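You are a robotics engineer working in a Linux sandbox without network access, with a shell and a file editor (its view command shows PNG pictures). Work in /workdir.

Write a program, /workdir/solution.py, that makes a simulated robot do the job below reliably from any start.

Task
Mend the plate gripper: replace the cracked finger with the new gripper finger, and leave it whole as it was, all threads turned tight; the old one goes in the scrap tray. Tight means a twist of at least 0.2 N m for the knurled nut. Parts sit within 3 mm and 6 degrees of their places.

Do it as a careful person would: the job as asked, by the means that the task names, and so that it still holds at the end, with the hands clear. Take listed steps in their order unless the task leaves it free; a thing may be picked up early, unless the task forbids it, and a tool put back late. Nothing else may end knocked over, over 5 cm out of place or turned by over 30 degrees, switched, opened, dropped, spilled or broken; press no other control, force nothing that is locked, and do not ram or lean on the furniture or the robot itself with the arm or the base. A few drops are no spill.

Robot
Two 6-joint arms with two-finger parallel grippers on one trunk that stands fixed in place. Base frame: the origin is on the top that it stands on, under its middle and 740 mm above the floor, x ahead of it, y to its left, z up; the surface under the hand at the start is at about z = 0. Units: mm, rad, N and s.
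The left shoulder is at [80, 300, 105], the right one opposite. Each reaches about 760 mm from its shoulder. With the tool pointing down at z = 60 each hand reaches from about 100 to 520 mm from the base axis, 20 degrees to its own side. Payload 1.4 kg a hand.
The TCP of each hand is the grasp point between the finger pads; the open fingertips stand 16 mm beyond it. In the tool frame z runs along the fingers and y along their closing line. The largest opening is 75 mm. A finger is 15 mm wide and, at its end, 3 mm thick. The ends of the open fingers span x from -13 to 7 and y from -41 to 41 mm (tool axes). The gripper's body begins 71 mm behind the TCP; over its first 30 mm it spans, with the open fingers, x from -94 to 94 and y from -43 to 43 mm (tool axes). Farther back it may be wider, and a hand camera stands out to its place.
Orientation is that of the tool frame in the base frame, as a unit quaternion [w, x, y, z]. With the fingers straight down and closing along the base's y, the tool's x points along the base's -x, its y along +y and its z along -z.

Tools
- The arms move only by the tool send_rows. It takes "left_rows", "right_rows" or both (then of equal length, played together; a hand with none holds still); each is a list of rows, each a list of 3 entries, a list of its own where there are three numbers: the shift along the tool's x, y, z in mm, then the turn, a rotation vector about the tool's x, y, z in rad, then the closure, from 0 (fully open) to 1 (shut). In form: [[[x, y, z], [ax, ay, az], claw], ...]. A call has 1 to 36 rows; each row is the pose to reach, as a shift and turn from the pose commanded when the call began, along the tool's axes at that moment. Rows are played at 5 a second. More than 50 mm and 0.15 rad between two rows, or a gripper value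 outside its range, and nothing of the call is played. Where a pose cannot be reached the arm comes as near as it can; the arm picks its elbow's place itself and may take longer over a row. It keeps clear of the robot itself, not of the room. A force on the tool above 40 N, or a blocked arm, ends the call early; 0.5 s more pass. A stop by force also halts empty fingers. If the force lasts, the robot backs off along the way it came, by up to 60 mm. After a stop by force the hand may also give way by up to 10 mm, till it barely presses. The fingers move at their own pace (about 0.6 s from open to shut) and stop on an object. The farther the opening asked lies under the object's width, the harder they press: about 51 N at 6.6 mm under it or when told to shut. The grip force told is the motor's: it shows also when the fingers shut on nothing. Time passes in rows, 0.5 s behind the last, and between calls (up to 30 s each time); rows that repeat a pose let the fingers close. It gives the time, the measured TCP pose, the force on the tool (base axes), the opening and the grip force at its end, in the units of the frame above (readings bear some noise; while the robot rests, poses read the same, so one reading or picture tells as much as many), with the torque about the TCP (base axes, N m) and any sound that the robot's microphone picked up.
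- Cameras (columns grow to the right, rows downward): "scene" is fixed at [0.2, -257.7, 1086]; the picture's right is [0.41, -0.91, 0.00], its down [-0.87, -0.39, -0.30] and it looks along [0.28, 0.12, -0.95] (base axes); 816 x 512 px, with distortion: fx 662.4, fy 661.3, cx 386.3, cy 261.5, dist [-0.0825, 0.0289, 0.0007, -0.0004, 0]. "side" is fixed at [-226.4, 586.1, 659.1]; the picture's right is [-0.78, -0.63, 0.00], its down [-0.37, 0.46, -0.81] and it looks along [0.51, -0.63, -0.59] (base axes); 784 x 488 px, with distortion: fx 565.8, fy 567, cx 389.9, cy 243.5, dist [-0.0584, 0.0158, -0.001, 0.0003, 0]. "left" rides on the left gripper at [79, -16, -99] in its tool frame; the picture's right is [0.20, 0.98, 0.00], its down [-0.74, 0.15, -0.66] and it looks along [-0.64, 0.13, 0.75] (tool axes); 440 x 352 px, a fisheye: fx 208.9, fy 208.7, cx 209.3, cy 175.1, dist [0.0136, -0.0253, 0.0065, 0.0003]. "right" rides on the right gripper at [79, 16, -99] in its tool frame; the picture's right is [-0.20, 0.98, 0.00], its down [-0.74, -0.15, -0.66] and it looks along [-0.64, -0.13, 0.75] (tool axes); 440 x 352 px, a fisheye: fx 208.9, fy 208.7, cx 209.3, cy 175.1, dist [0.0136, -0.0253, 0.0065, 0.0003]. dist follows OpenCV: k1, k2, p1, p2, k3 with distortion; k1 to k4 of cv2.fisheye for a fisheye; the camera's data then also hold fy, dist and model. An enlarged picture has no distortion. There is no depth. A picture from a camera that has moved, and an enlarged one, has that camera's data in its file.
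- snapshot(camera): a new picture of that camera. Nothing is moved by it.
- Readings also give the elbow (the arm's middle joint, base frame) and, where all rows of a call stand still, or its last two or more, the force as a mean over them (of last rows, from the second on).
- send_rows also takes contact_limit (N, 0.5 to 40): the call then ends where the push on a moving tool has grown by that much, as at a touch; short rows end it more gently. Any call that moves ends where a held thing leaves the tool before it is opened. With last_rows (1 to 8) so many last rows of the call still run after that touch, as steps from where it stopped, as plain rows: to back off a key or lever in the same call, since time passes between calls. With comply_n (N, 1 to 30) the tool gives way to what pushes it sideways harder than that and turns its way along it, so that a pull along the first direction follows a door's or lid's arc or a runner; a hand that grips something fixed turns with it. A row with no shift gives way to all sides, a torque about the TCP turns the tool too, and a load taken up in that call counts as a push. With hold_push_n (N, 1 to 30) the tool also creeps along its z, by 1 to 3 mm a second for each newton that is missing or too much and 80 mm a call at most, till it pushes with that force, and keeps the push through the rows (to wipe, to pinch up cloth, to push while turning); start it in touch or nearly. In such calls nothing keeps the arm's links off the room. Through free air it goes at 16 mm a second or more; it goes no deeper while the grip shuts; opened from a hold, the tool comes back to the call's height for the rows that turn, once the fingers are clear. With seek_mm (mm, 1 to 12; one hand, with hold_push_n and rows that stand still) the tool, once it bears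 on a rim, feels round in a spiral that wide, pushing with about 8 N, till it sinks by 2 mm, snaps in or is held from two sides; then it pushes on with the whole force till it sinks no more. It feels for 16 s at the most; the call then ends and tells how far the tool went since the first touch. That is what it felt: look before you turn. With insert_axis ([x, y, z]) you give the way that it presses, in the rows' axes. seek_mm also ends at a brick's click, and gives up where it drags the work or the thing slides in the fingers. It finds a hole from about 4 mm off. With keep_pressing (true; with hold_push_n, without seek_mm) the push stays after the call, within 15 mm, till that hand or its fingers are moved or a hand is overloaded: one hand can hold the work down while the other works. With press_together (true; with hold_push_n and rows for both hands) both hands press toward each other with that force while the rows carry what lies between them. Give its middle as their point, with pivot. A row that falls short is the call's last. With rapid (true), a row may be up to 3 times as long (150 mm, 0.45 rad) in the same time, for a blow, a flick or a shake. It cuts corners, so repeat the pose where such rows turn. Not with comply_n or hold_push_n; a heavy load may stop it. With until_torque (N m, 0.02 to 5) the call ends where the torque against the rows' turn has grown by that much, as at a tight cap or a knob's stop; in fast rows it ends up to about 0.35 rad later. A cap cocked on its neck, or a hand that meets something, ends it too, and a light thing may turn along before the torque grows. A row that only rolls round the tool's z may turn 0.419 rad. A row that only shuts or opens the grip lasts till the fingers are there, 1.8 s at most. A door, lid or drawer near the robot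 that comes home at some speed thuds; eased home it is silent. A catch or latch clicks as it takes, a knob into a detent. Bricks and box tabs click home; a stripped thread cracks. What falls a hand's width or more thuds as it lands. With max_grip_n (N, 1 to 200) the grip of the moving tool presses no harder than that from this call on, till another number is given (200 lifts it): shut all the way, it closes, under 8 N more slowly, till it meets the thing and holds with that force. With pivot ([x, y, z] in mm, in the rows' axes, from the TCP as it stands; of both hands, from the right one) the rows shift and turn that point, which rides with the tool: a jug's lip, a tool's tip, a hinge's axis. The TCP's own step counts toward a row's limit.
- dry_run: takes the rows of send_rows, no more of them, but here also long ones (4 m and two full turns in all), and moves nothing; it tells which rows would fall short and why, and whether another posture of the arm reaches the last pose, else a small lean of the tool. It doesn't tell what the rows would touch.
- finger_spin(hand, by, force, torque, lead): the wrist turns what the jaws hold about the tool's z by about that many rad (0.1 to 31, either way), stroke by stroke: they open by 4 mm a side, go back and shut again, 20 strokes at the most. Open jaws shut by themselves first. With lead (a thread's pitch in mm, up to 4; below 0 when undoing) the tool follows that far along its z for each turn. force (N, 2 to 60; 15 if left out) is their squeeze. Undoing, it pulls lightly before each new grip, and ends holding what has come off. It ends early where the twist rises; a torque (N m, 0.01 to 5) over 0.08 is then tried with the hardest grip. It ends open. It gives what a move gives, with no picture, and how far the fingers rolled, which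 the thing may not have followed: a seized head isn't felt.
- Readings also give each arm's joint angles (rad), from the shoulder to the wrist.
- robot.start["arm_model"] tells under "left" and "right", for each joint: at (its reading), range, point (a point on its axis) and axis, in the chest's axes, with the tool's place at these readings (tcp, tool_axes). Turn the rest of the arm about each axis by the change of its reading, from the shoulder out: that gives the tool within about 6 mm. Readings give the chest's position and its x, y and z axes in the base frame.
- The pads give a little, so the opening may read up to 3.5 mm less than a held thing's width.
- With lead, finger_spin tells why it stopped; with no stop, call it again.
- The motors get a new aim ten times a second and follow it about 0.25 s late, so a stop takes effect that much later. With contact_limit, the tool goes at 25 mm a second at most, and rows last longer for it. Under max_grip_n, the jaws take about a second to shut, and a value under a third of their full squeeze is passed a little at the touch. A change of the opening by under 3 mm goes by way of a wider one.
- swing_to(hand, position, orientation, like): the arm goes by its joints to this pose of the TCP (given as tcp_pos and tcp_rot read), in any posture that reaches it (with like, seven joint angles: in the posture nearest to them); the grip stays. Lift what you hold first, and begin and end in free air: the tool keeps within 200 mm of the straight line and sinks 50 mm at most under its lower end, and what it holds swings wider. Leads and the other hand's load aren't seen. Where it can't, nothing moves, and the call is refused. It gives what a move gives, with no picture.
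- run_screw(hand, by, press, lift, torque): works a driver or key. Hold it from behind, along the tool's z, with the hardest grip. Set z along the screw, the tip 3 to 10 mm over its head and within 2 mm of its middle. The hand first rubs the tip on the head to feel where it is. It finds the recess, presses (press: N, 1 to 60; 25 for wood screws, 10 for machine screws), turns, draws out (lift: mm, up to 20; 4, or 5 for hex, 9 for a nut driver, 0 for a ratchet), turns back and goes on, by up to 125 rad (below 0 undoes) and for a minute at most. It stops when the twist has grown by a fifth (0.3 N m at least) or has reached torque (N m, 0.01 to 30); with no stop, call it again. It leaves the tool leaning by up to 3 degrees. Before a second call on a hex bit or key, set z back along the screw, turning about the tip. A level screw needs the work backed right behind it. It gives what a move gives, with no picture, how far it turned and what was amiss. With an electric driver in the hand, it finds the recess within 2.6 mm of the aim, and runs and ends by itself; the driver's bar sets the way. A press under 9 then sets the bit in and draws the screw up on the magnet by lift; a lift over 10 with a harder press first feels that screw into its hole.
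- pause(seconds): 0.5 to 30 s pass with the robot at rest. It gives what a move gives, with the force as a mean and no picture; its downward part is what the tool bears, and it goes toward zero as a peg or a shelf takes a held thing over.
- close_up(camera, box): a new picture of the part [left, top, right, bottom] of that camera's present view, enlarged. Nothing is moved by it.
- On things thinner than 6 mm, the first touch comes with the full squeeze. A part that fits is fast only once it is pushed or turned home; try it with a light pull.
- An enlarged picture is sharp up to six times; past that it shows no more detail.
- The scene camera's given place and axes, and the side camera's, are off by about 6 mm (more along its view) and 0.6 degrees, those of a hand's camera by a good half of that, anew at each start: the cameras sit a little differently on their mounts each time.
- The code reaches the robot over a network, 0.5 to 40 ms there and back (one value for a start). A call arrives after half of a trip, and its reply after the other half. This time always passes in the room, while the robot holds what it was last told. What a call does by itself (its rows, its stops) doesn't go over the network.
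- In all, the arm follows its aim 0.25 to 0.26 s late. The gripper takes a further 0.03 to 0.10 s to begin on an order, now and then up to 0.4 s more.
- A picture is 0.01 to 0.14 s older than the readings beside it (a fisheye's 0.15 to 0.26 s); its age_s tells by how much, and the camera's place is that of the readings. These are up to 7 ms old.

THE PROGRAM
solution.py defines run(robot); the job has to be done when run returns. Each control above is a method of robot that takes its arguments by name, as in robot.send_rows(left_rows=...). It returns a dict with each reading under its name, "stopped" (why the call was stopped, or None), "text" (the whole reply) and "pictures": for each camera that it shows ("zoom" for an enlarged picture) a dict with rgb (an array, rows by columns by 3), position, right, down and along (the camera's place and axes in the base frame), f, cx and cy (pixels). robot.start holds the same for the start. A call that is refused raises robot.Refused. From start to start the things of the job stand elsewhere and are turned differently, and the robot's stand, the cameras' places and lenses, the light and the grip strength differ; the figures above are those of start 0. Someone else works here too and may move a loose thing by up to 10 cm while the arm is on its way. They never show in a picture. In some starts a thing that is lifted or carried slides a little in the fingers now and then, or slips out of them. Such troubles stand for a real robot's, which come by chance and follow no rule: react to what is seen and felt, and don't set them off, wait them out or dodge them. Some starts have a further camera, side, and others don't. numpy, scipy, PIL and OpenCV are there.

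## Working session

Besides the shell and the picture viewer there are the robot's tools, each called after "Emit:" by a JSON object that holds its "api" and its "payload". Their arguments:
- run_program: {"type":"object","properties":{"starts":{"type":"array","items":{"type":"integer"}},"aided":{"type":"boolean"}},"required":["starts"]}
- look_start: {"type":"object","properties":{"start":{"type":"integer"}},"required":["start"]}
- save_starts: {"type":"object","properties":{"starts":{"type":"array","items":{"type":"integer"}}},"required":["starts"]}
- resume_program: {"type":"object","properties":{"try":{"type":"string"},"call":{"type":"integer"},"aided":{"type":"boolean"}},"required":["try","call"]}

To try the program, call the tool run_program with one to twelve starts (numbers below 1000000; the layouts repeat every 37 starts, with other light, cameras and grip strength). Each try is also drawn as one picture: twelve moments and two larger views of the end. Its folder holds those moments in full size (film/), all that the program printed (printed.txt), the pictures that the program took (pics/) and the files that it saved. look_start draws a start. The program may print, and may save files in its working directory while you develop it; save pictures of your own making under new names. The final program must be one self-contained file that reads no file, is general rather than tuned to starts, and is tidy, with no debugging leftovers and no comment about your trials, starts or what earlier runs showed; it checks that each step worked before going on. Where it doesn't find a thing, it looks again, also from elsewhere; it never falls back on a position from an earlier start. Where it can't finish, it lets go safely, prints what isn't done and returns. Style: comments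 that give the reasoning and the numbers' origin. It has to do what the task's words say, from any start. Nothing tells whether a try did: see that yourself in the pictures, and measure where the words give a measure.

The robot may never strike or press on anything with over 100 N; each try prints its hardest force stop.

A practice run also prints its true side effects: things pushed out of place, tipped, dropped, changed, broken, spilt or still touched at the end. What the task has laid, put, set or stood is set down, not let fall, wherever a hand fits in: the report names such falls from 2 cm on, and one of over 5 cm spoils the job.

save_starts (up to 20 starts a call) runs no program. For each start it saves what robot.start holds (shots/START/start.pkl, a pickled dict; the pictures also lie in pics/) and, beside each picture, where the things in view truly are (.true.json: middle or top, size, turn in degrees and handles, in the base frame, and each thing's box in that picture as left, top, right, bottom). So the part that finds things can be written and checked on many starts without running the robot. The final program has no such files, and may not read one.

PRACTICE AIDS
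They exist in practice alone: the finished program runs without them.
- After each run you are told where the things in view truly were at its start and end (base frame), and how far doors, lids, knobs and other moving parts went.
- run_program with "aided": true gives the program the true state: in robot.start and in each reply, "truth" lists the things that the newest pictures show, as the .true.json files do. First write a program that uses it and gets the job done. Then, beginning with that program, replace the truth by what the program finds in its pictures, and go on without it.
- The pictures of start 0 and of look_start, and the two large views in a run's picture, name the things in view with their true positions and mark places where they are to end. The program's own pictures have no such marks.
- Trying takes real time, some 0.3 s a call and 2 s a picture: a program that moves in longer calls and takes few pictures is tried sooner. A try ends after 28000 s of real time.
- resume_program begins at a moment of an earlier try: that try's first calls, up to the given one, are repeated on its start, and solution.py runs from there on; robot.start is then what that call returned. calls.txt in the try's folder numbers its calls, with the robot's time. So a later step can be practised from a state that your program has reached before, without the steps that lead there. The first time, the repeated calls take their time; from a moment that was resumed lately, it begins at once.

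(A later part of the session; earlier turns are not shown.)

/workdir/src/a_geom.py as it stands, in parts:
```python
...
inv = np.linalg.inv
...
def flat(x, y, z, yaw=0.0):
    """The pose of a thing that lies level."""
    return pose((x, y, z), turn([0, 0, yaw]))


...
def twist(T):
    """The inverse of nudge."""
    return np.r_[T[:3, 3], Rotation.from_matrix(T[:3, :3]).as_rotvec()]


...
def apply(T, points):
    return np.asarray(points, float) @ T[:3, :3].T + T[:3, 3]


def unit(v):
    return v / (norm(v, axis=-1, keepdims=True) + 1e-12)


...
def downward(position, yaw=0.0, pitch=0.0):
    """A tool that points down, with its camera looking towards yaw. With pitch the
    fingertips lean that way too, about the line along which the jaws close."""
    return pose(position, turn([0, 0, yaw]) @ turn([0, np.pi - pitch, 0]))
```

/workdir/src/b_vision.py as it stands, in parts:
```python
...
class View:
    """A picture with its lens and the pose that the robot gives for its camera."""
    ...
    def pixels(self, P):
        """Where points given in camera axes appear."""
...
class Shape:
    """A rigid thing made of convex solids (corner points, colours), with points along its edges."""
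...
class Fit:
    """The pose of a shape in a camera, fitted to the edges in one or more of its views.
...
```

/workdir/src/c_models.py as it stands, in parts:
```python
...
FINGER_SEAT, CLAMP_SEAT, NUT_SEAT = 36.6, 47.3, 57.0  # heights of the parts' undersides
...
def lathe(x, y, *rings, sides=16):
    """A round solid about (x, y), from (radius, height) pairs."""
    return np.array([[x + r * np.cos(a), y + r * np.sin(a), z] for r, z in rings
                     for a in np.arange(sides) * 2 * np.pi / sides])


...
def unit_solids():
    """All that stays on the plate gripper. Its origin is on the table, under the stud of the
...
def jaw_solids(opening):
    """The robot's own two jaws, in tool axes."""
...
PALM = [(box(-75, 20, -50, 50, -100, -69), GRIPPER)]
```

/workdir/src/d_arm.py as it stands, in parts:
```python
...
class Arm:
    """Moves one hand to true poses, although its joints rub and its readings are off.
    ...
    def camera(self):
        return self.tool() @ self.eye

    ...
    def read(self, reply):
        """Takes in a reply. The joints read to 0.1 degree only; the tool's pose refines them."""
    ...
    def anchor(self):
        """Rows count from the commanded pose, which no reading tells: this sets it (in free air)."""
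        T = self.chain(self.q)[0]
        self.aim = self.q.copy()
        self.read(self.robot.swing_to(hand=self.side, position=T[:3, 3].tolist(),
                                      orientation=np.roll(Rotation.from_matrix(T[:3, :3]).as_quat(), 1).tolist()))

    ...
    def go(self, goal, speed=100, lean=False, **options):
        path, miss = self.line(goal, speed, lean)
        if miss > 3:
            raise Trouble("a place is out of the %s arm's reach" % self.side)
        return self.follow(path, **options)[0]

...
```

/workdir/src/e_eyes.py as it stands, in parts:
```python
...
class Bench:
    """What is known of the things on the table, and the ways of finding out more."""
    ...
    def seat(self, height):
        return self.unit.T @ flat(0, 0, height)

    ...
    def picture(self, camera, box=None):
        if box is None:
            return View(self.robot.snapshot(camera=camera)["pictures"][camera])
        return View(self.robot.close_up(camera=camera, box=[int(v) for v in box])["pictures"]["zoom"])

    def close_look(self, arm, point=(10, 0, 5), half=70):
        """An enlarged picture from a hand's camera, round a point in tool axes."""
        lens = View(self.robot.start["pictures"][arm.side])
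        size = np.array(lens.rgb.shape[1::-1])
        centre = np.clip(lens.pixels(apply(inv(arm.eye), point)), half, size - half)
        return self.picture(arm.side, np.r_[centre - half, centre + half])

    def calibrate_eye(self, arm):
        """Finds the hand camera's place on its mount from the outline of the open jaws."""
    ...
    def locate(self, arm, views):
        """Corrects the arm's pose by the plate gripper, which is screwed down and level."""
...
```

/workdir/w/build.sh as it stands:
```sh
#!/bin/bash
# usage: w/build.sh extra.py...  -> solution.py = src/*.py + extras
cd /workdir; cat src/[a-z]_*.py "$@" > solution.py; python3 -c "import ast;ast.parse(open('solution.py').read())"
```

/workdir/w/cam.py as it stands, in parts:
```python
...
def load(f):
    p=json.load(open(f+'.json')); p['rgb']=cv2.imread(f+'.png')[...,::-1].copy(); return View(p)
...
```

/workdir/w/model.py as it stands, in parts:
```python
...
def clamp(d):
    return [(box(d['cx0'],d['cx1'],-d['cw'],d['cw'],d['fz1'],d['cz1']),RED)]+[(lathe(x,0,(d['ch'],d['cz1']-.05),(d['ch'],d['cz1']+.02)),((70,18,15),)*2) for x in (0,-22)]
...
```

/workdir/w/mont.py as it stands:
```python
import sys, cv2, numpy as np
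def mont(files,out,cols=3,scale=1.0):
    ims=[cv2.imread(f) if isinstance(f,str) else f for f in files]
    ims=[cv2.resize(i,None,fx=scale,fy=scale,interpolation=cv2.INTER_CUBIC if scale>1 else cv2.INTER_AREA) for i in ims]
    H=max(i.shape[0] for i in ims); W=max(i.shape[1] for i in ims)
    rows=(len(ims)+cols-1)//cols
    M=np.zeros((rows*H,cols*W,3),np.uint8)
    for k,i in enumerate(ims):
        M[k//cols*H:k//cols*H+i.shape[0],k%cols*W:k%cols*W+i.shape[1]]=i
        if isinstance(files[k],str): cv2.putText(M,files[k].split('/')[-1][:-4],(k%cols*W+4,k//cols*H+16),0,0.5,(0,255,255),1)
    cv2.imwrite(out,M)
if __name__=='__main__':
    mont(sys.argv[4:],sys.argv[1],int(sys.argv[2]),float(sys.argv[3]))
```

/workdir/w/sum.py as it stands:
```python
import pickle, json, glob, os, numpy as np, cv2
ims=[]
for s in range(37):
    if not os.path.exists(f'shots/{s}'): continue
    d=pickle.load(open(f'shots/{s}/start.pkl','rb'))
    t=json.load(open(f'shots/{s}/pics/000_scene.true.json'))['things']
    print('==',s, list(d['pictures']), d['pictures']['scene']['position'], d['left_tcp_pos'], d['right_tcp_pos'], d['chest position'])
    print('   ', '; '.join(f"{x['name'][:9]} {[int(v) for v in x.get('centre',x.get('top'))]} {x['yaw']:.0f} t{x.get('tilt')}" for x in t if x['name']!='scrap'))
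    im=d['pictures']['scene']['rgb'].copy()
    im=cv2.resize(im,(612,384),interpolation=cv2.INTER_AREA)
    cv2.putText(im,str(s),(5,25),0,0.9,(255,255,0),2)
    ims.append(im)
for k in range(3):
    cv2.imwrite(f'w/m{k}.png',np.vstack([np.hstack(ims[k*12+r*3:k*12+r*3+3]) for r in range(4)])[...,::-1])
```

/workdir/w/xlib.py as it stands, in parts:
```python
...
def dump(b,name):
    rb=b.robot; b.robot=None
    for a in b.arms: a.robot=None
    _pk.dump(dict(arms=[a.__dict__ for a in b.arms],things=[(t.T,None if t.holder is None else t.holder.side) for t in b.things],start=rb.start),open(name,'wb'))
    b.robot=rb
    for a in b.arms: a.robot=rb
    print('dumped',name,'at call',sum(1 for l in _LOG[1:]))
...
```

View /workdir/runs/015_start0/film.png

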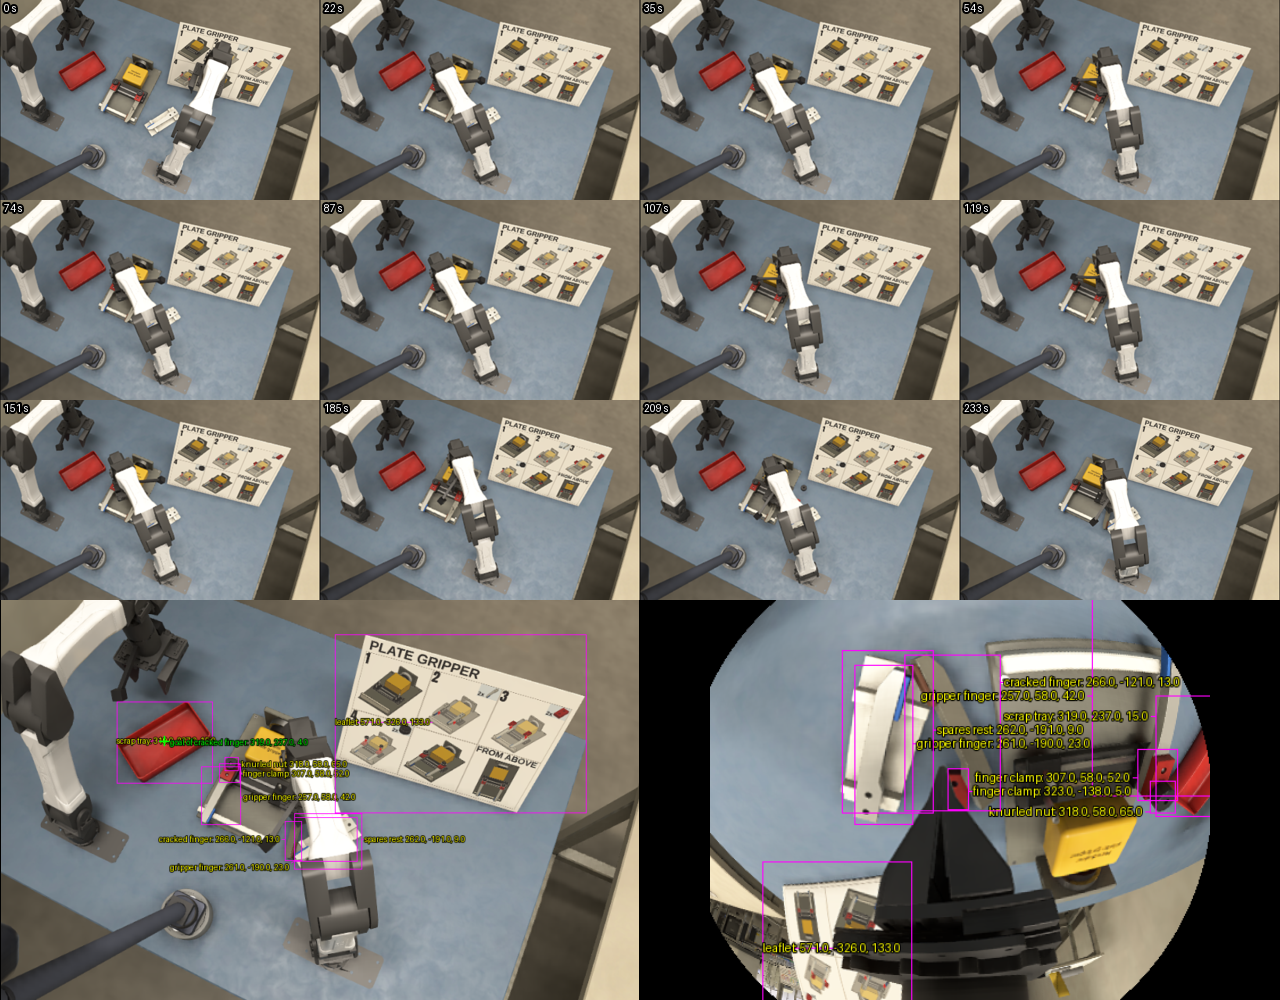

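```bash
cd /workdir
R=runs/015_start0/pics; python3 w/mont.py w/m.png 3 0.8 $R/141_zoom.png $R/150_zoom.png $R/142_zoom.png; python3 w/sum.py | cut -c1-220
```

```text
== 0 ['scene', 'right', 'left', 'side'] [ 2.000e-01 -2.577e+02  1.086e+03] [398.2, 293.1, 113.8] [398.3, -293.4, 122.3] [0.1, -0.0, 104.8]
    gripper f [257, 58, 42] 90 t180; finger cl [307, 58, 52] -90 t0; gripper f [261, -190, 23] -122 t0; finger cl [307, -58, 52] -90 t0; knurled n [318, 58, 65] -90 t0; knurled n [318, -58, 65] -90 t0; cracked f [257, -5
== 1 ['scene', 'right', 'left', 'side'] [-191.9  -36.4 1391.9] [397.0, 293.6, 112.9] [398.5, -294.0, 121.0] [0.1, -0.1, 104.9]
    gripper f [257, 8, 42] 90 t180; finger cl [307, 8, 52] -90 t0; gripper f [302, -218, 23] -97 t0; finger cl [307, -108, 52] -90 t0; knurled n [318, 8, 65] -90 t0; knurled n [318, -108, 65] -90 t0; cracked f [257, -108
== 2 ['scene', 'right', 'left', 'side'] [  20.3  -18.6 1055.5] [397.6, 292.8, 117.9] [397.3, -293.4, 124.9] [-0.0, 0.1, 105.2]
    gripper f [257, 108, 42] 90 t180; finger cl [307, 108, 52] -90 t0; gripper f [241, -104, 23] -102 t0; finger cl [307, -8, 52] -90 t0; knurled n [318, 108, 65] -90 t0; knurled n [318, -8, 65] -90 t0; cracked f [257, -
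== 3 ['scene', 'right', 'left', 'side'] [ 529.5  -18.6 1082.3] [397.4, 293.6, 111.4] [399.1, -293.5, 121.1] [0.0, -0.1, 105.0]
    gripper f [379, 34, 42] -135 t180; finger cl [343, 70, 52] 45 t0; gripper f [576, 91, 23] 43 t0; finger cl [425, 152, 52] 45 t0; knurled n [335, 78, 65] 45 t0; knurled n [417, 160, 65] 45 t0; cracked f [461, 116, 42]
== 4 ['scene', 'right', 'left', 'side'] [ 213.5   75.7 1128.5] [398.2, 292.9, 112.5] [398.4, -293.3, 121.4] [0.0, -0.2, 105.1]
    gripper f [257, 8, 42] 90 t180; finger cl [307, 8, 52] -90 t0; gripper f [196, -202, 23] -117 t0; finger cl [307, -108, 52] -90 t0; knurled n [318, 8, 65] -90 t0; knurled n [318, -108, 65] -90 t0; cracked f [257, -10
== 5 ['scene', 'right', 'left', 'side'] [ -17.7 -271.2 1017.3] [397.3, 293.0, 114.1] [398.3, -293.8, 121.8] [-0.1, 0.1, 105.0]
    gripper f [257, 58, 42] 90 t180; finger cl [307, 58, 52] -90 t0; gripper f [299, -172, 23] -117 t0; finger cl [307, -58, 52] -90 t0; knurled n [318, 58, 65] -90 t0; knurled n [318, -58, 65] -90 t0; cracked f [257, -5
== 6 ['scene', 'right', 'left', 'side'] [  87.3 -111.9 1079. ] [397.6, 292.7, 113.2] [398.8, -293.3, 121.6] [0.0, -0.0, 105.0]
    gripper f [257, 8, 42] 90 t180; finger cl [307, 8, 52] -90 t0; gripper f [388, -216, 23] -97 t0; finger cl [307, -108, 52] -90 t0; knurled n [318, 8, 65] -90 t0; knurled n [318, -108, 65] -90 t0; cracked f [257, -108
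== 8 ['scene', 'right', 'left', 'side'] [-190.2 -141.7 1370.3] [398.4, 292.8, 120.7] [396.8, -293.3, 125.4] [-0.2, 0.1, 105.1]
    gripper f [257, 8, 42] 90 t180; finger cl [307, 8, 52] -90 t0; gripper f [296, -204, 23] -103 t0; finger cl [307, -108, 52] -90 t0; knurled n [318, 8, 65] -90 t0; knurled n [318, -108, 65] -90 t0; cracked f [257, -10
== 9 ['scene', 'right', 'left', 'side'] [  24.   137.  1039.3] [397.1, 293.5, 113.2] [397.8, -293.1, 121.4] [-0.1, -0.2, 105.0]
    gripper f [257, 8, 42] 90 t180; finger cl [307, 8, 52] -90 t0; gripper f [192, -204, 23] -110 t0; finger cl [307, -108, 52] -90 t0; knurled n [318, 8, 65] -90 t0; knurled n [318, -108, 65] -90 t0; cracked f [257, -10
== 10 ['scene', 'right', 'left', 'side'] [ -86.1 -140.2 1091.5] [397.8, 293.2, 115.8] [306.5, -293.6, 123.6] [0.1, -0.1, 105.0]
    gripper f [257, 8, 42] 90 t180; finger cl [307, 8, 52] -90 t0; gripper f [221, -217, 23] -68 t0; finger cl [307, -108, 52] -90 t0; knurled n [318, 8, 65] -90 t0; knurled n [318, -108, 65] -90 t0; cracked f [257, -108
== 11 ['scene', 'right', 'left', 'side'] [-69.5 122.4 982.1] [397.9, 293.0, 118.9] [388.0, -219.9, 125.5] [0.2, 0.0, 104.9]
    gripper f [207, 108, 42] 90 t180; finger cl [257, 108, 52] -90 t0; gripper f [114, -94, 23] -94 t0; finger cl [257, -8, 52] -90 t0; knurled n [268, 108, 65] -90 t0; knurled n [268, -8, 65] -90 t0; cracked f [207, -8,
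== 12 ['scene', 'right', 'left', 'side'] [-175.3  -47.1 1372. ] [397.5, 293.2, 117.6] [398.4, -293.0, 124.8] [-0.0, -0.1, 105.0]
    gripper f [257, 8, 42] 90 t180; finger cl [307, 8, 52] -90 t0; gripper f [226, -193, 23] -99 t0; finger cl [307, -108, 52] -90 t0; knurled n [318, 8, 65] -90 t0; knurled n [318, -108, 65] -90 t0; cracked f [257, -108
== 13 ['scene', 'right', 'left', 'side'] [  -8.   -86.9 1073.8] [398.1, 293.0, 113.6] [398.2, -293.8, 121.7] [0.0, -0.1, 105.0]
    gripper f [257, 108, 42] 90 t180; finger cl [307, 108, 52] -90 t0; gripper f [194, -121, 23] -80 t0; finger cl [307, -8, 52] -90 t0; knurled n [318, 108, 65] -90 t0; knurled n [318, -8, 65] -90 t0; cracked f [257, -8
== 14 ['scene', 'right', 'left', 'side'] [ -45.1 -236.7 1065.4] [398.8, 293.2, 115.6] [398.4, -293.3, 123.4] [-0.0, -0.2, 105.0]
    gripper f [257, 8, 42] 90 t180; finger cl [307, 8, 52] -90 t0; gripper f [220, -202, 23] -71 t0; finger cl [307, -108, 52] -90 t0; knurled n [318, 8, 65] -90 t0; knurled n [318, -108, 65] -90 t0; cracked f [257, -108
== 15 ['scene', 'right', 'left', 'side'] [ 119.9 -248.1 1084.7] [397.8, 293.9, 112.8] [398.0, -293.1, 121.3] [-0.1, 0.1, 104.8]
    gripper f [257, 108, 42] 90 t180; finger cl [307, 108, 52] -90 t0; gripper f [237, -121, 23] -112 t0; finger cl [307, -8, 52] -90 t0; knurled n [318, 108, 65] -90 t0; knurled n [318, -8, 65] -90 t0; cracked f [257, -
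== 16 ['scene', 'right', 'left', 'side'] [  11.5 -205.8 1067.3] [398.7, 293.5, 112.4] [399.0, -293.8, 121.4] [-0.2, -0.1, 105.1]
    gripper f [207, 58, 42] 90 t180; finger cl [257, 58, 52] -90 t0; gripper f [270, -160, 23] -65 t0; finger cl [257, -58, 52] -90 t0; knurled n [268, 58, 65] -90 t0; knurled n [268, -58, 65] -90 t0; cracked f [207, -58
== 17 ['scene', 'right', 'left', 'side'] [-130.3 -180.7 1068.9] [397.9, 292.7, 113.6] [398.4, -294.4, 121.8] [-0.0, 0.2, 105.2]
    gripper f [257, 8, 42] 90 t180; finger cl [307, 8, 52] -90 t0; gripper f [244, -233, 23] -71 t0; finger cl [307, -108, 52] -90 t0; knurled n [318, 8, 65] -90 t0; knurled n [318, -108, 65] -90 t0; cracked f [257, -108
== 18 ['scene', 'right', 'left', 'side'] [  -7.2  -58.2 1057.1] [397.3, 292.7, 112.7] [397.2, -293.8, 121.1] [0.0, 0.1, 104.8]
    gripper f [257, 8, 42] 90 t180; finger cl [307, 8, 52] -90 t0; gripper f [165, -178, 23] -112 t0; finger cl [307, -108, 52] -90 t0; knurled n [318, 8, 65] -90 t0; knurled n [318, -108, 65] -90 t0; cracked f [257, -10
== 19 ['scene', 'right', 'left', 'side'] [  65.1 -258.9 1038.2] [397.6, 293.1, 111.9] [398.7, -294.3, 121.1] [-0.2, 0.3, 105.0]
    gripper f [257, 58, 42] 90 t180; finger cl [307, 58, 52] -90 t0; gripper f [227, -132, 23] -88 t0; finger cl [307, -58, 52] -90 t0; knurled n [318, 58, 65] -90 t0; knurled n [318, -58, 65] -90 t0; cracked f [257, -58
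== 20 ['scene', 'right', 'left', 'side'] [ 178.8 -140.5 1126.4] [397.5, 292.9, 109.9] [398.5, -292.5, 121.3] [0.1, -0.2, 105.0]
    gripper f [257, 8, 42] 90 t180; finger cl [307, 8, 52] -90 t0; gripper f [278, -190, 23] -76 t0; finger cl [307, -108, 52] -90 t0; knurled n [318, 8, 65] -90 t0; knurled n [318, -108, 65] -90 t0; cracked f [257, -108
== 21 ['scene', 'right', 'left', 'side'] [ 162.1   17.8 1130.8] [398.8, 293.7, 113.3] [397.5, -294.1, 121.6] [-0.0, 0.2, 105.0]
    gripper f [157, -42, 42] 90 t180; finger cl [207, -42, 52] -90 t0; gripper f [312, -261, 23] -103 t0; finger cl [207, -158, 52] -90 t0; knurled n [218, -42, 65] -90 t0; knurled n [218, -158, 65] -90 t0; cracked f [15
== 22 ['scene', 'right', 'left', 'side'] [  44.7  179.5 1004.8] [398.7, 293.7, 118.9] [397.1, -293.5, 125.8] [-0.0, 0.0, 105.1]
    gripper f [207, 8, 42] 90 t180; finger cl [257, 8, 52] -90 t0; gripper f [275, -216, 23] -90 t0; finger cl [257, -108, 52] -90 t0; knurled n [268, 8, 65] -90 t0; knurled n [268, -108, 65] -90 t0; cracked f [207, -108
== 23 ['scene', 'right', 'left', 'side'] [-174.6 -263.3 1395. ] [397.9, 294.1, 113.3] [398.7, -294.3, 121.5] [0.1, 0.1, 104.9]
    gripper f [207, 58, 42] 90 t180; finger cl [257, 58, 52] -90 t0; gripper f [211, -188, 23] -119 t0; finger cl [257, -58, 52] -90 t0; knurled n [268, 58, 65] -90 t0; knurled n [268, -58, 65] -90 t0; cracked f [207, -5
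== 24 ['scene', 'right', 'left', 'side'] [-254.9 -212.3 1348.2] [397.3, 293.4, 116.5] [305.7, -294.3, 124.6] [0.1, -0.0, 105.0]
    gripper f [207, 58, 42] 90 t180; finger cl [257, 58, 52] -90 t0; gripper f [199, -123, 23] -91 t0; finger cl [257, -58, 52] -90 t0; knurled n [268, 58, 65] -90 t0; knurled n [268, -58, 65] -90 t0; cracked f [207, -58
== 25 ['scene', 'right', 'left', 'side'] [  45.9 -143.9 1090.4] [397.0, 293.5, 103.5] [398.3, -294.4, 121.6] [-0.1, 0.1, 105.0]
    gripper f [257, 8, 42] 90 t180; finger cl [307, 8, 52] -90 t0; gripper f [253, -221, 23] -118 t0; finger cl [307, -108, 52] -90 t0; knurled n [318, 8, 65] -90 t0; knurled n [318, -108, 65] -90 t0; cracked f [257, -10
== 26 ['scene', 'right', 'left', 'side'] [  57.2  154.9 1010. ] [398.0, 294.0, 112.8] [397.8, -293.7, 121.7] [-0.1, -0.0, 104.9]
    gripper f [257, 8, 42] 90 t180; finger cl [307, 8, 52] -90 t0; gripper f [278, -243, 23] -73 t0; finger cl [307, -108, 52] -90 t0; knurled n [318, 8, 65] -90 t0; knurled n [318, -108, 65] -90 t0; cracked f [257, -108
== 27 ['scene', 'right', 'left', 'side'] [  38.7 -215.7 1047.6] [398.0, 294.0, 106.4] [398.1, -293.5, 120.5] [0.1, -0.3, 105.0]
    gripper f [257, 108, 42] 90 t180; finger cl [307, 108, 52] -90 t0; gripper f [358, -111, 23] -129 t0; finger cl [307, -8, 52] -90 t0; knurled n [318, 108, 65] -90 t0; knurled n [318, -8, 65] -90 t0; cracked f [257, -
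== 28 ['scene', 'right', 'left', 'side'] [ -38.3 -151.1 1004.9] [398.5, 293.4, 115.5] [306.0, -293.5, 123.7] [0.0, -0.1, 105.1]
    gripper f [157, 158, 42] 90 t180; finger cl [207, 158, 52] -90 t0; gripper f [167, -82, 23] -120 t0; finger cl [207, 42, 52] -90 t0; knurled n [218, 158, 65] -90 t0; knurled n [218, 42, 65] -90 t0; cracked f [157, 42
== 29 ['scene', 'right', 'left', 'side'] [  28.5  -24.5 1092.9] [397.3, 293.4, 113.2] [398.5, -294.2, 121.7] [0.1, -0.0, 105.0]
    gripper f [257, 8, 42] 90 t180; finger cl [307, 8, 52] -90 t0; gripper f [223, -211, 23] -114 t0; finger cl [307, -108, 52] -90 t0; knurled n [318, 8, 65] -90 t0; knurled n [318, -108, 65] -90 t0; cracked f [257, -10
== 30 ['scene', 'right', 'left', 'side'] [  13.2   85.1 1029.8] [398.2, 293.3, 112.9] [398.2, -293.4, 121.6] [-0.1, -0.1, 105.1]
    gripper f [257, 58, 42] 90 t180; finger cl [307, 58, 52] -90 t0; gripper f [203, -166, 23] -80 t0; finger cl [307, -58, 52] -90 t0; knurled n [318, 58, 65] -90 t0; knurled n [318, -58, 65] -90 t0; cracked f [257, -58
== 31 ['scene', 'right', 'left', 'side'] [ 312.4   32.7 1124. ] [398.5, 293.2, 113.1] [398.4, -293.0, 120.6] [-0.1, 0.0, 105.0]
    gripper f [257, 108, 42] 90 t180; finger cl [307, 108, 52] -90 t0; gripper f [235, -153, 23] -57 t0; finger cl [307, -8, 52] -90 t0; knurled n [318, 108, 65] -90 t0; knurled n [318, -8, 65] -90 t0; cracked f [257, -8
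== 32 ['scene', 'right', 'left', 'side'] [ 111.4  -30.4 1039.9] [397.5, 292.7, 113.9] [398.8, -293.9, 121.0] [0.1, 0.1, 105.1]
    gripper f [257, 58, 42] 90 t180; finger cl [307, 58, 52] -90 t0; gripper f [268, -183, 23] -54 t0; finger cl [307, -58, 52] -90 t0; knurled n [318, 58, 65] -90 t0; knurled n [318, -58, 65] -90 t0; cracked f [257, -58
== 33 ['scene', 'right', 'left', 'side'] [ 393.3   26.6 1127.4] [397.9, 293.3, 113.3] [398.4, -293.5, 121.1] [0.1, -0.0, 104.9]
    gripper f [257, 58, 42] 90 t180; finger cl [307, 58, 52] -90 t0; gripper f [287, -182, 23] -105 t0; finger cl [307, -58, 52] -90 t0; knurled n [318, 58, 65] -90 t0; knurled n [318, -58, 65] -90 t0; cracked f [257, -5
== 34 ['scene', 'right', 'left', 'side'] [ 138.8 -273.2 1055.2] [398.9, 293.0, 117.3] [306.3, -294.4, 125.2] [-0.1, -0.0, 104.9]
    gripper f [207, 58, 42] 90 t180; finger cl [257, 58, 52] -90 t0; gripper f [186, -193, 23] -69 t0; finger cl [257, -58, 52] -90 t0; knurled n [268, 58, 65] -90 t0; knurled n [268, -58, 65] -90 t0; cracked f [207, -58
== 35 ['scene', 'right', 'left', 'side'] [-23.5 -41.2 979.7] [396.7, 292.9, 115.9] [306.8, -293.5, 123.8] [0.0, -0.0, 105.0]
    gripper f [207, 108, 42] 90 t180; finger cl [257, 108, 52] -90 t0; gripper f [206, -119, 23] -123 t0; finger cl [257, -8, 52] -90 t0; knurled n [268, 108, 65] -90 t0; knurled n [268, -8, 65] -90 t0; cracked f [207, -
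== 36 ['scene', 'right', 'left', 'side'] [-115.2 -134.5 1082.2] [398.1, 293.3, 115.1] [306.5, -293.5, 124.0] [0.1, 0.1, 105.1]
    gripper f [157, 8, 42] 90 t180; finger cl [207, 8, 52] -90 t0; gripper f [223, -233, 23] -90 t0; finger cl [207, -108, 52] -90 t0; knurled n [218, 8, 65] -90 t0; knurled n [218, -108, 65] -90 t0; cracked f [157, -108
```

View /workdir/w/m.png

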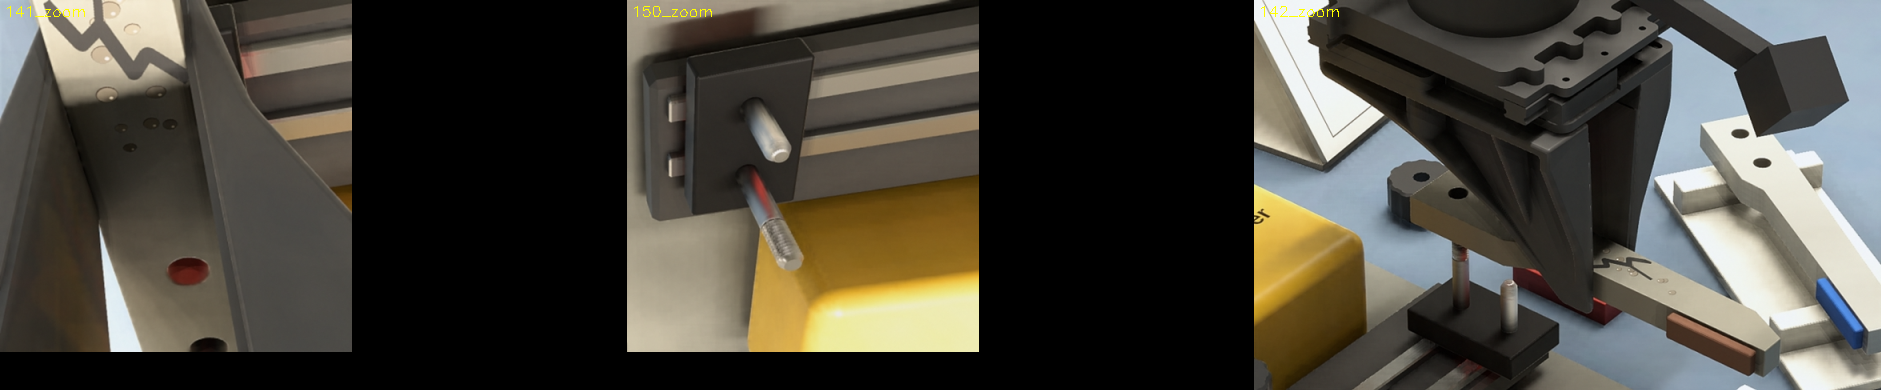

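```bash
cd /workdir && cat > w/off.py <<'E'
import glob,pickle,sys,json
sys.path.insert(0,'/workdir/w')
for f in sorted(glob.glob('/workdir/src/[a-z]_*.py')): exec(open(f).read())
np.set_printoptions(linewidth=200,suppress=True,precision=2)
from mont import mont
def log(run): return pickle.load(open(f'/workdir/runs/{run}/log.pkl','rb'))
def view_of(L,i): return View(list(L[i][2]['pictures'].values())[0])
def draw(view,pts,scale=2,im=None,col=(0,255,0),r=12):
    if im is None: im=cv2.resize(view.rgb[...,::-1],None,fx=scale,fy=scale,interpolation=cv2.INTER_CUBIC)
    for p in view.pixels(pts):
        if abs(p).max()<5000: cv2.circle(im,tuple(np.round(((p+.5)*scale-.5)*16).astype(int)),r,col,-1,cv2.LINE_AA,4)
    return im
def overlay(fit,scale=2):
    ims=[];k=0
    for o in fit.outlines:
        P=apply(fit.T,o.points); g=fit.good[k:k+len(P)]; k+=len(P)
        ims.append(draw(o.view,P[~g],scale,draw(o.view,P[g],scale),(255,0,255)))
    return ims
def shot(s):
    st=pickle.load(open(f'/workdir/shots/{s}/start.pkl','rb'))
    return st
E
cat > w/t9.py <<'E'
exec(open('/workdir/w/off.py').read())
L=log('015_start0'); print([(i,l[0]) for i,l in enumerate(L) if l[0] in('snapshot','close_up')])
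U=flat(318,-58,0); sh=Shape(unit_solids(),2)
vs=[view_of(L,31),view_of(L,32)]
d=pickle.load(open('runs/015_start0/state4.pkl','rb')); A=d['arms'][0]
class R: start=d['start']
a=Arm(R,'right'); a.__dict__.update(A); a.read(L[30][2])
T=inv(a.camera())@U
others=[(Shape(jaw_solids(0)+PALM,50),inv(a.eye))]
f=Fit(vs,sh,T,T,[20]*3+[.1]*3,others,T[:3,2]); print(f.share,twist(inv(T)@f.T))
v=vs[1]; S=3
im=draw(v,np.zeros((0,3)),S)
for x,zs in((0,[36.6,57,64,67,70]),(-22,[36.6,50,53,56])):
    for z in zs:
        r=3 if z not in(70,56) else 1.5
        draw(v,apply(f.T,lathe(x,0,(r,z),sides=40)),S,im,r=10)
cv2.imwrite('w/m.png',im[250:1100,330:800])
E
python3 w/t9.py
```

```text
[(6, 'snapshot'), (7, 'close_up'), (10, 'snapshot'), (12, 'snapshot'), (13, 'close_up'), (15, 'snapshot'), (16, 'close_up'), (18, 'snapshot'), (19, 'close_up'), (21, 'snapshot'), (22, 'close_up'), (24, 'snapshot'), (25, 'close_up'), (26, 'close_up'), (28, 'snapshot'), (31, 'snapshot'), (32, 'close_up')]
0.716636197440585 [ 1.65 -0.04 -0.93 -0.   -0.    0.  ]
```

View /workdir/w/m.png

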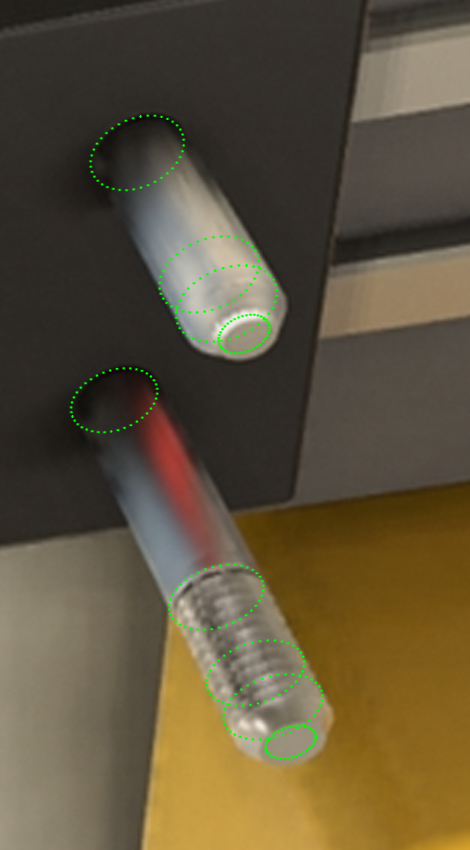

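```bash
cd /workdir
cat > w/x9.py <<'E'
def run(robot):
    b=Bench(robot); a=b.arms[0]
    b.unit.T=flat(318,-58,0); b.nut.T=b.seat(NUT_SEAT); b.clamp.T=b.seat(CLAMP_SEAT); b.old.T=b.seat(FINGER_SEAT)
    a.anchor(); a.go(downward([300,-290,130])); b.calibrate_eye(a)
    U=b.unit.T
    for p,y,pitch in (([260,-190,70],-.55,0),([260,-170,70],1.2,0),([240,-190,90],2.0,0),([260,-200,80],.4,0)):
        a.go(downward(p,y,pitch),hold=2); b.locate(a,[b.picture(a.side)]); b.close_look(a,(0,0,60),110); dump(b,'s%d.pkl'%len(_LOG))
    a.go(downward([200,-330,130],-.3)); a.go(downward([60,-520,130],-1.57))
    l=b.arms[1]; l.anchor(); l.go(downward([300,290,130])); b.calibrate_eye(l)
    for p,y in (([310,220,90],-.5),([290,200,90],-1.6),([300,230,90],1.)):
        l.go(downward(p,y),hold=2); b.locate(l,[b.picture(l.side)]); dump(b,'s%d.pkl'%len(_LOG))
    l.go(downward([200,330,130],.3)); l.go(downward([60,520,130],1.57))
    v=b.picture('scene')
    for p,h in (([262,-191,10],60),([319,237,10],75),([559,-326,100],200)):
        c=v.pixels(apply(inv(v.pose),p)); b.picture('scene',np.clip(np.r_[c-h,c+h],0,[816,512,816,512]))
    v=b.picture('side')
    for p,h in (([262,-191,10],50),([319,237,10],90),([559,-326,100],130)):
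        c=v.pixels(apply(inv(v.pose),p)); b.picture('side',np.clip(np.r_[c-h,c+h],0,[784,488,784,488]))
E
w/build.sh w/xlib.py w/x9.py w/devhook.py
```

```text
(no output)
```

Emit:
{"api": "run_program", "payload": {"starts": [0], "aided": true}}

```text
start 0: the program ran to its end; ended at 46 s after 36 calls; force stops 0; side effects: none; picture: runs/016_start0/film.png
truly, at the start (base frame, mm): gripper finger middle [257.0, 58.0, 42.0], turned 90.0 degrees; finger clamp middle [307.0, 58.0, 52.0], turned -90.0 degrees; gripper finger middle [261.0, -190.0, 23.0], turned -122.0 degrees; finger clamp middle [307.0, -58.0, 52.0], turned -90.0 degrees; knurled nut middle [318.0, 58.0, 65.0], turned -90.0 degrees; knurled nut middle [318.0, -58.0, 65.0], turned -90.0 degrees; cracked finger middle [257.0, -58.0, 42.0], turned -90.0 degrees; scrap top [319.0, 237.0, 4.0], turned -120.0 degrees; scrap tray middle [319.0, 237.0, 15.0], turned -120.0 degrees; leaflet middle [559.0, -326.0, 133.0], turned -80.0 degrees; spares rest middle [262.0, -191.0, 9.0], turned -122.0 degrees
truly, at the end (base frame, mm): gripper finger middle [257.0, 58.0, 42.0], turned 90.0 degrees; finger clamp middle [307.0, 58.0, 52.0], turned -90.0 degrees; gripper finger middle [261.0, -190.0, 23.0], turned -122.0 degrees; finger clamp middle [307.0, -58.0, 52.0], turned -90.0 degrees; knurled nut middle [318.0, 58.0, 65.0], turned -90.0 degrees; knurled nut middle [318.0, -58.0, 65.0], turned -90.0 degrees; cracked finger middle [257.0, -58.0, 42.0], turned -90.0 degrees; scrap top [319.0, 237.0, 4.0], turned -120.0 degrees; spares rest middle [262.0, -191.0, 9.0], turned -122.0 degrees; scrap tray middle [319.0, 237.0, 15.0], turned -120.0 degrees
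   fit001 n=1216 share 0.98 cnt 131 d [ 2.8 -2.3 -2.4] [ 0.5  0.  -0.2]
   fit002 n=3722 share 0.79 cnt 344 d [ 8.2 -9.8 -5.8] [-1.   2.6 -4.4]
dumped s7.pkl at call 6
   fit003 n=3722 share 0.61 cnt 215 d [-1.7 -3.5  2.2] [1.  0.1 0.6]
dumped s10.pkl at call 9
   fit004 n=3722 share 0.76 cnt 445 d [-0.   0.7  0.8] [ 0.1  0.3 -0.1]
dumped s13.pkl at call 12
   fit005 n=3722 share 0.84 cnt 602 d [ 1.1 -1.7 -0.5] [-0.8  0.2 -0.6]
dumped s16.pkl at call 15
   fit006 n=1216 share 0.95 cnt 132 d [ 4.2 -2.4  1.6] [ 0.1  0.2 -0.1]
   fit007 n=3722 share 0.79 cnt 511 d [-10.3   1.    1.1] [-0.4  3.4 -0.9]
dumped s23.pkl at call 22
   fit008 n=3722 share 0.69 cnt 271 d [-2.1  2.4  9.7] [-3.5  0.3 -0.1]
dumped s25.pkl at call 24
dumped s27.pkl at call 26
```

```bash
cd /workdir && ls runs/016_start0/pics | grep png | tr '\n' ' '
```

```text
000_left.png 000_right.png 000_scene.png 000_side.png 003_zoom.png 006_right.png 007_zoom.png 009_right.png 011_zoom.png 013_right.png 014_zoom.png 017_right.png 018_zoom.png 024_zoom.png 026_left.png 029_left.png 032_left.png 036_scene.png 037_zoom.png 038_zoom.png 039_zoom.png 040_side.png 041_zoom.png 042_zoom.png 043_zoom.png 
```

```bash
cd /workdir && R=runs/016_start0/pics; python3 - <<'E'
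import cv2,numpy as np
R='runs/016_start0/pics/'
fs=['036_scene','037_zoom','038_zoom','011_zoom','041_zoom','042_zoom','043_zoom','026_left']
ims=[cv2.imread(R+f+'.png') for f in fs]
ims=[cv2.resize(i,None,fx=380/i.shape[0],fy=380/i.shape[0],interpolation=cv2.INTER_AREA) for i in ims]
rows=[np.hstack(ims[:4]),np.hstack(ims[4:])]
W=max(r.shape[1] for r in rows)
cv2.imwrite('w/m.png',np.vstack([np.pad(r,((0,0),(0,W-r.shape[1]),(0,0))) for r in rows]))
E
```

```text
(no output)
```

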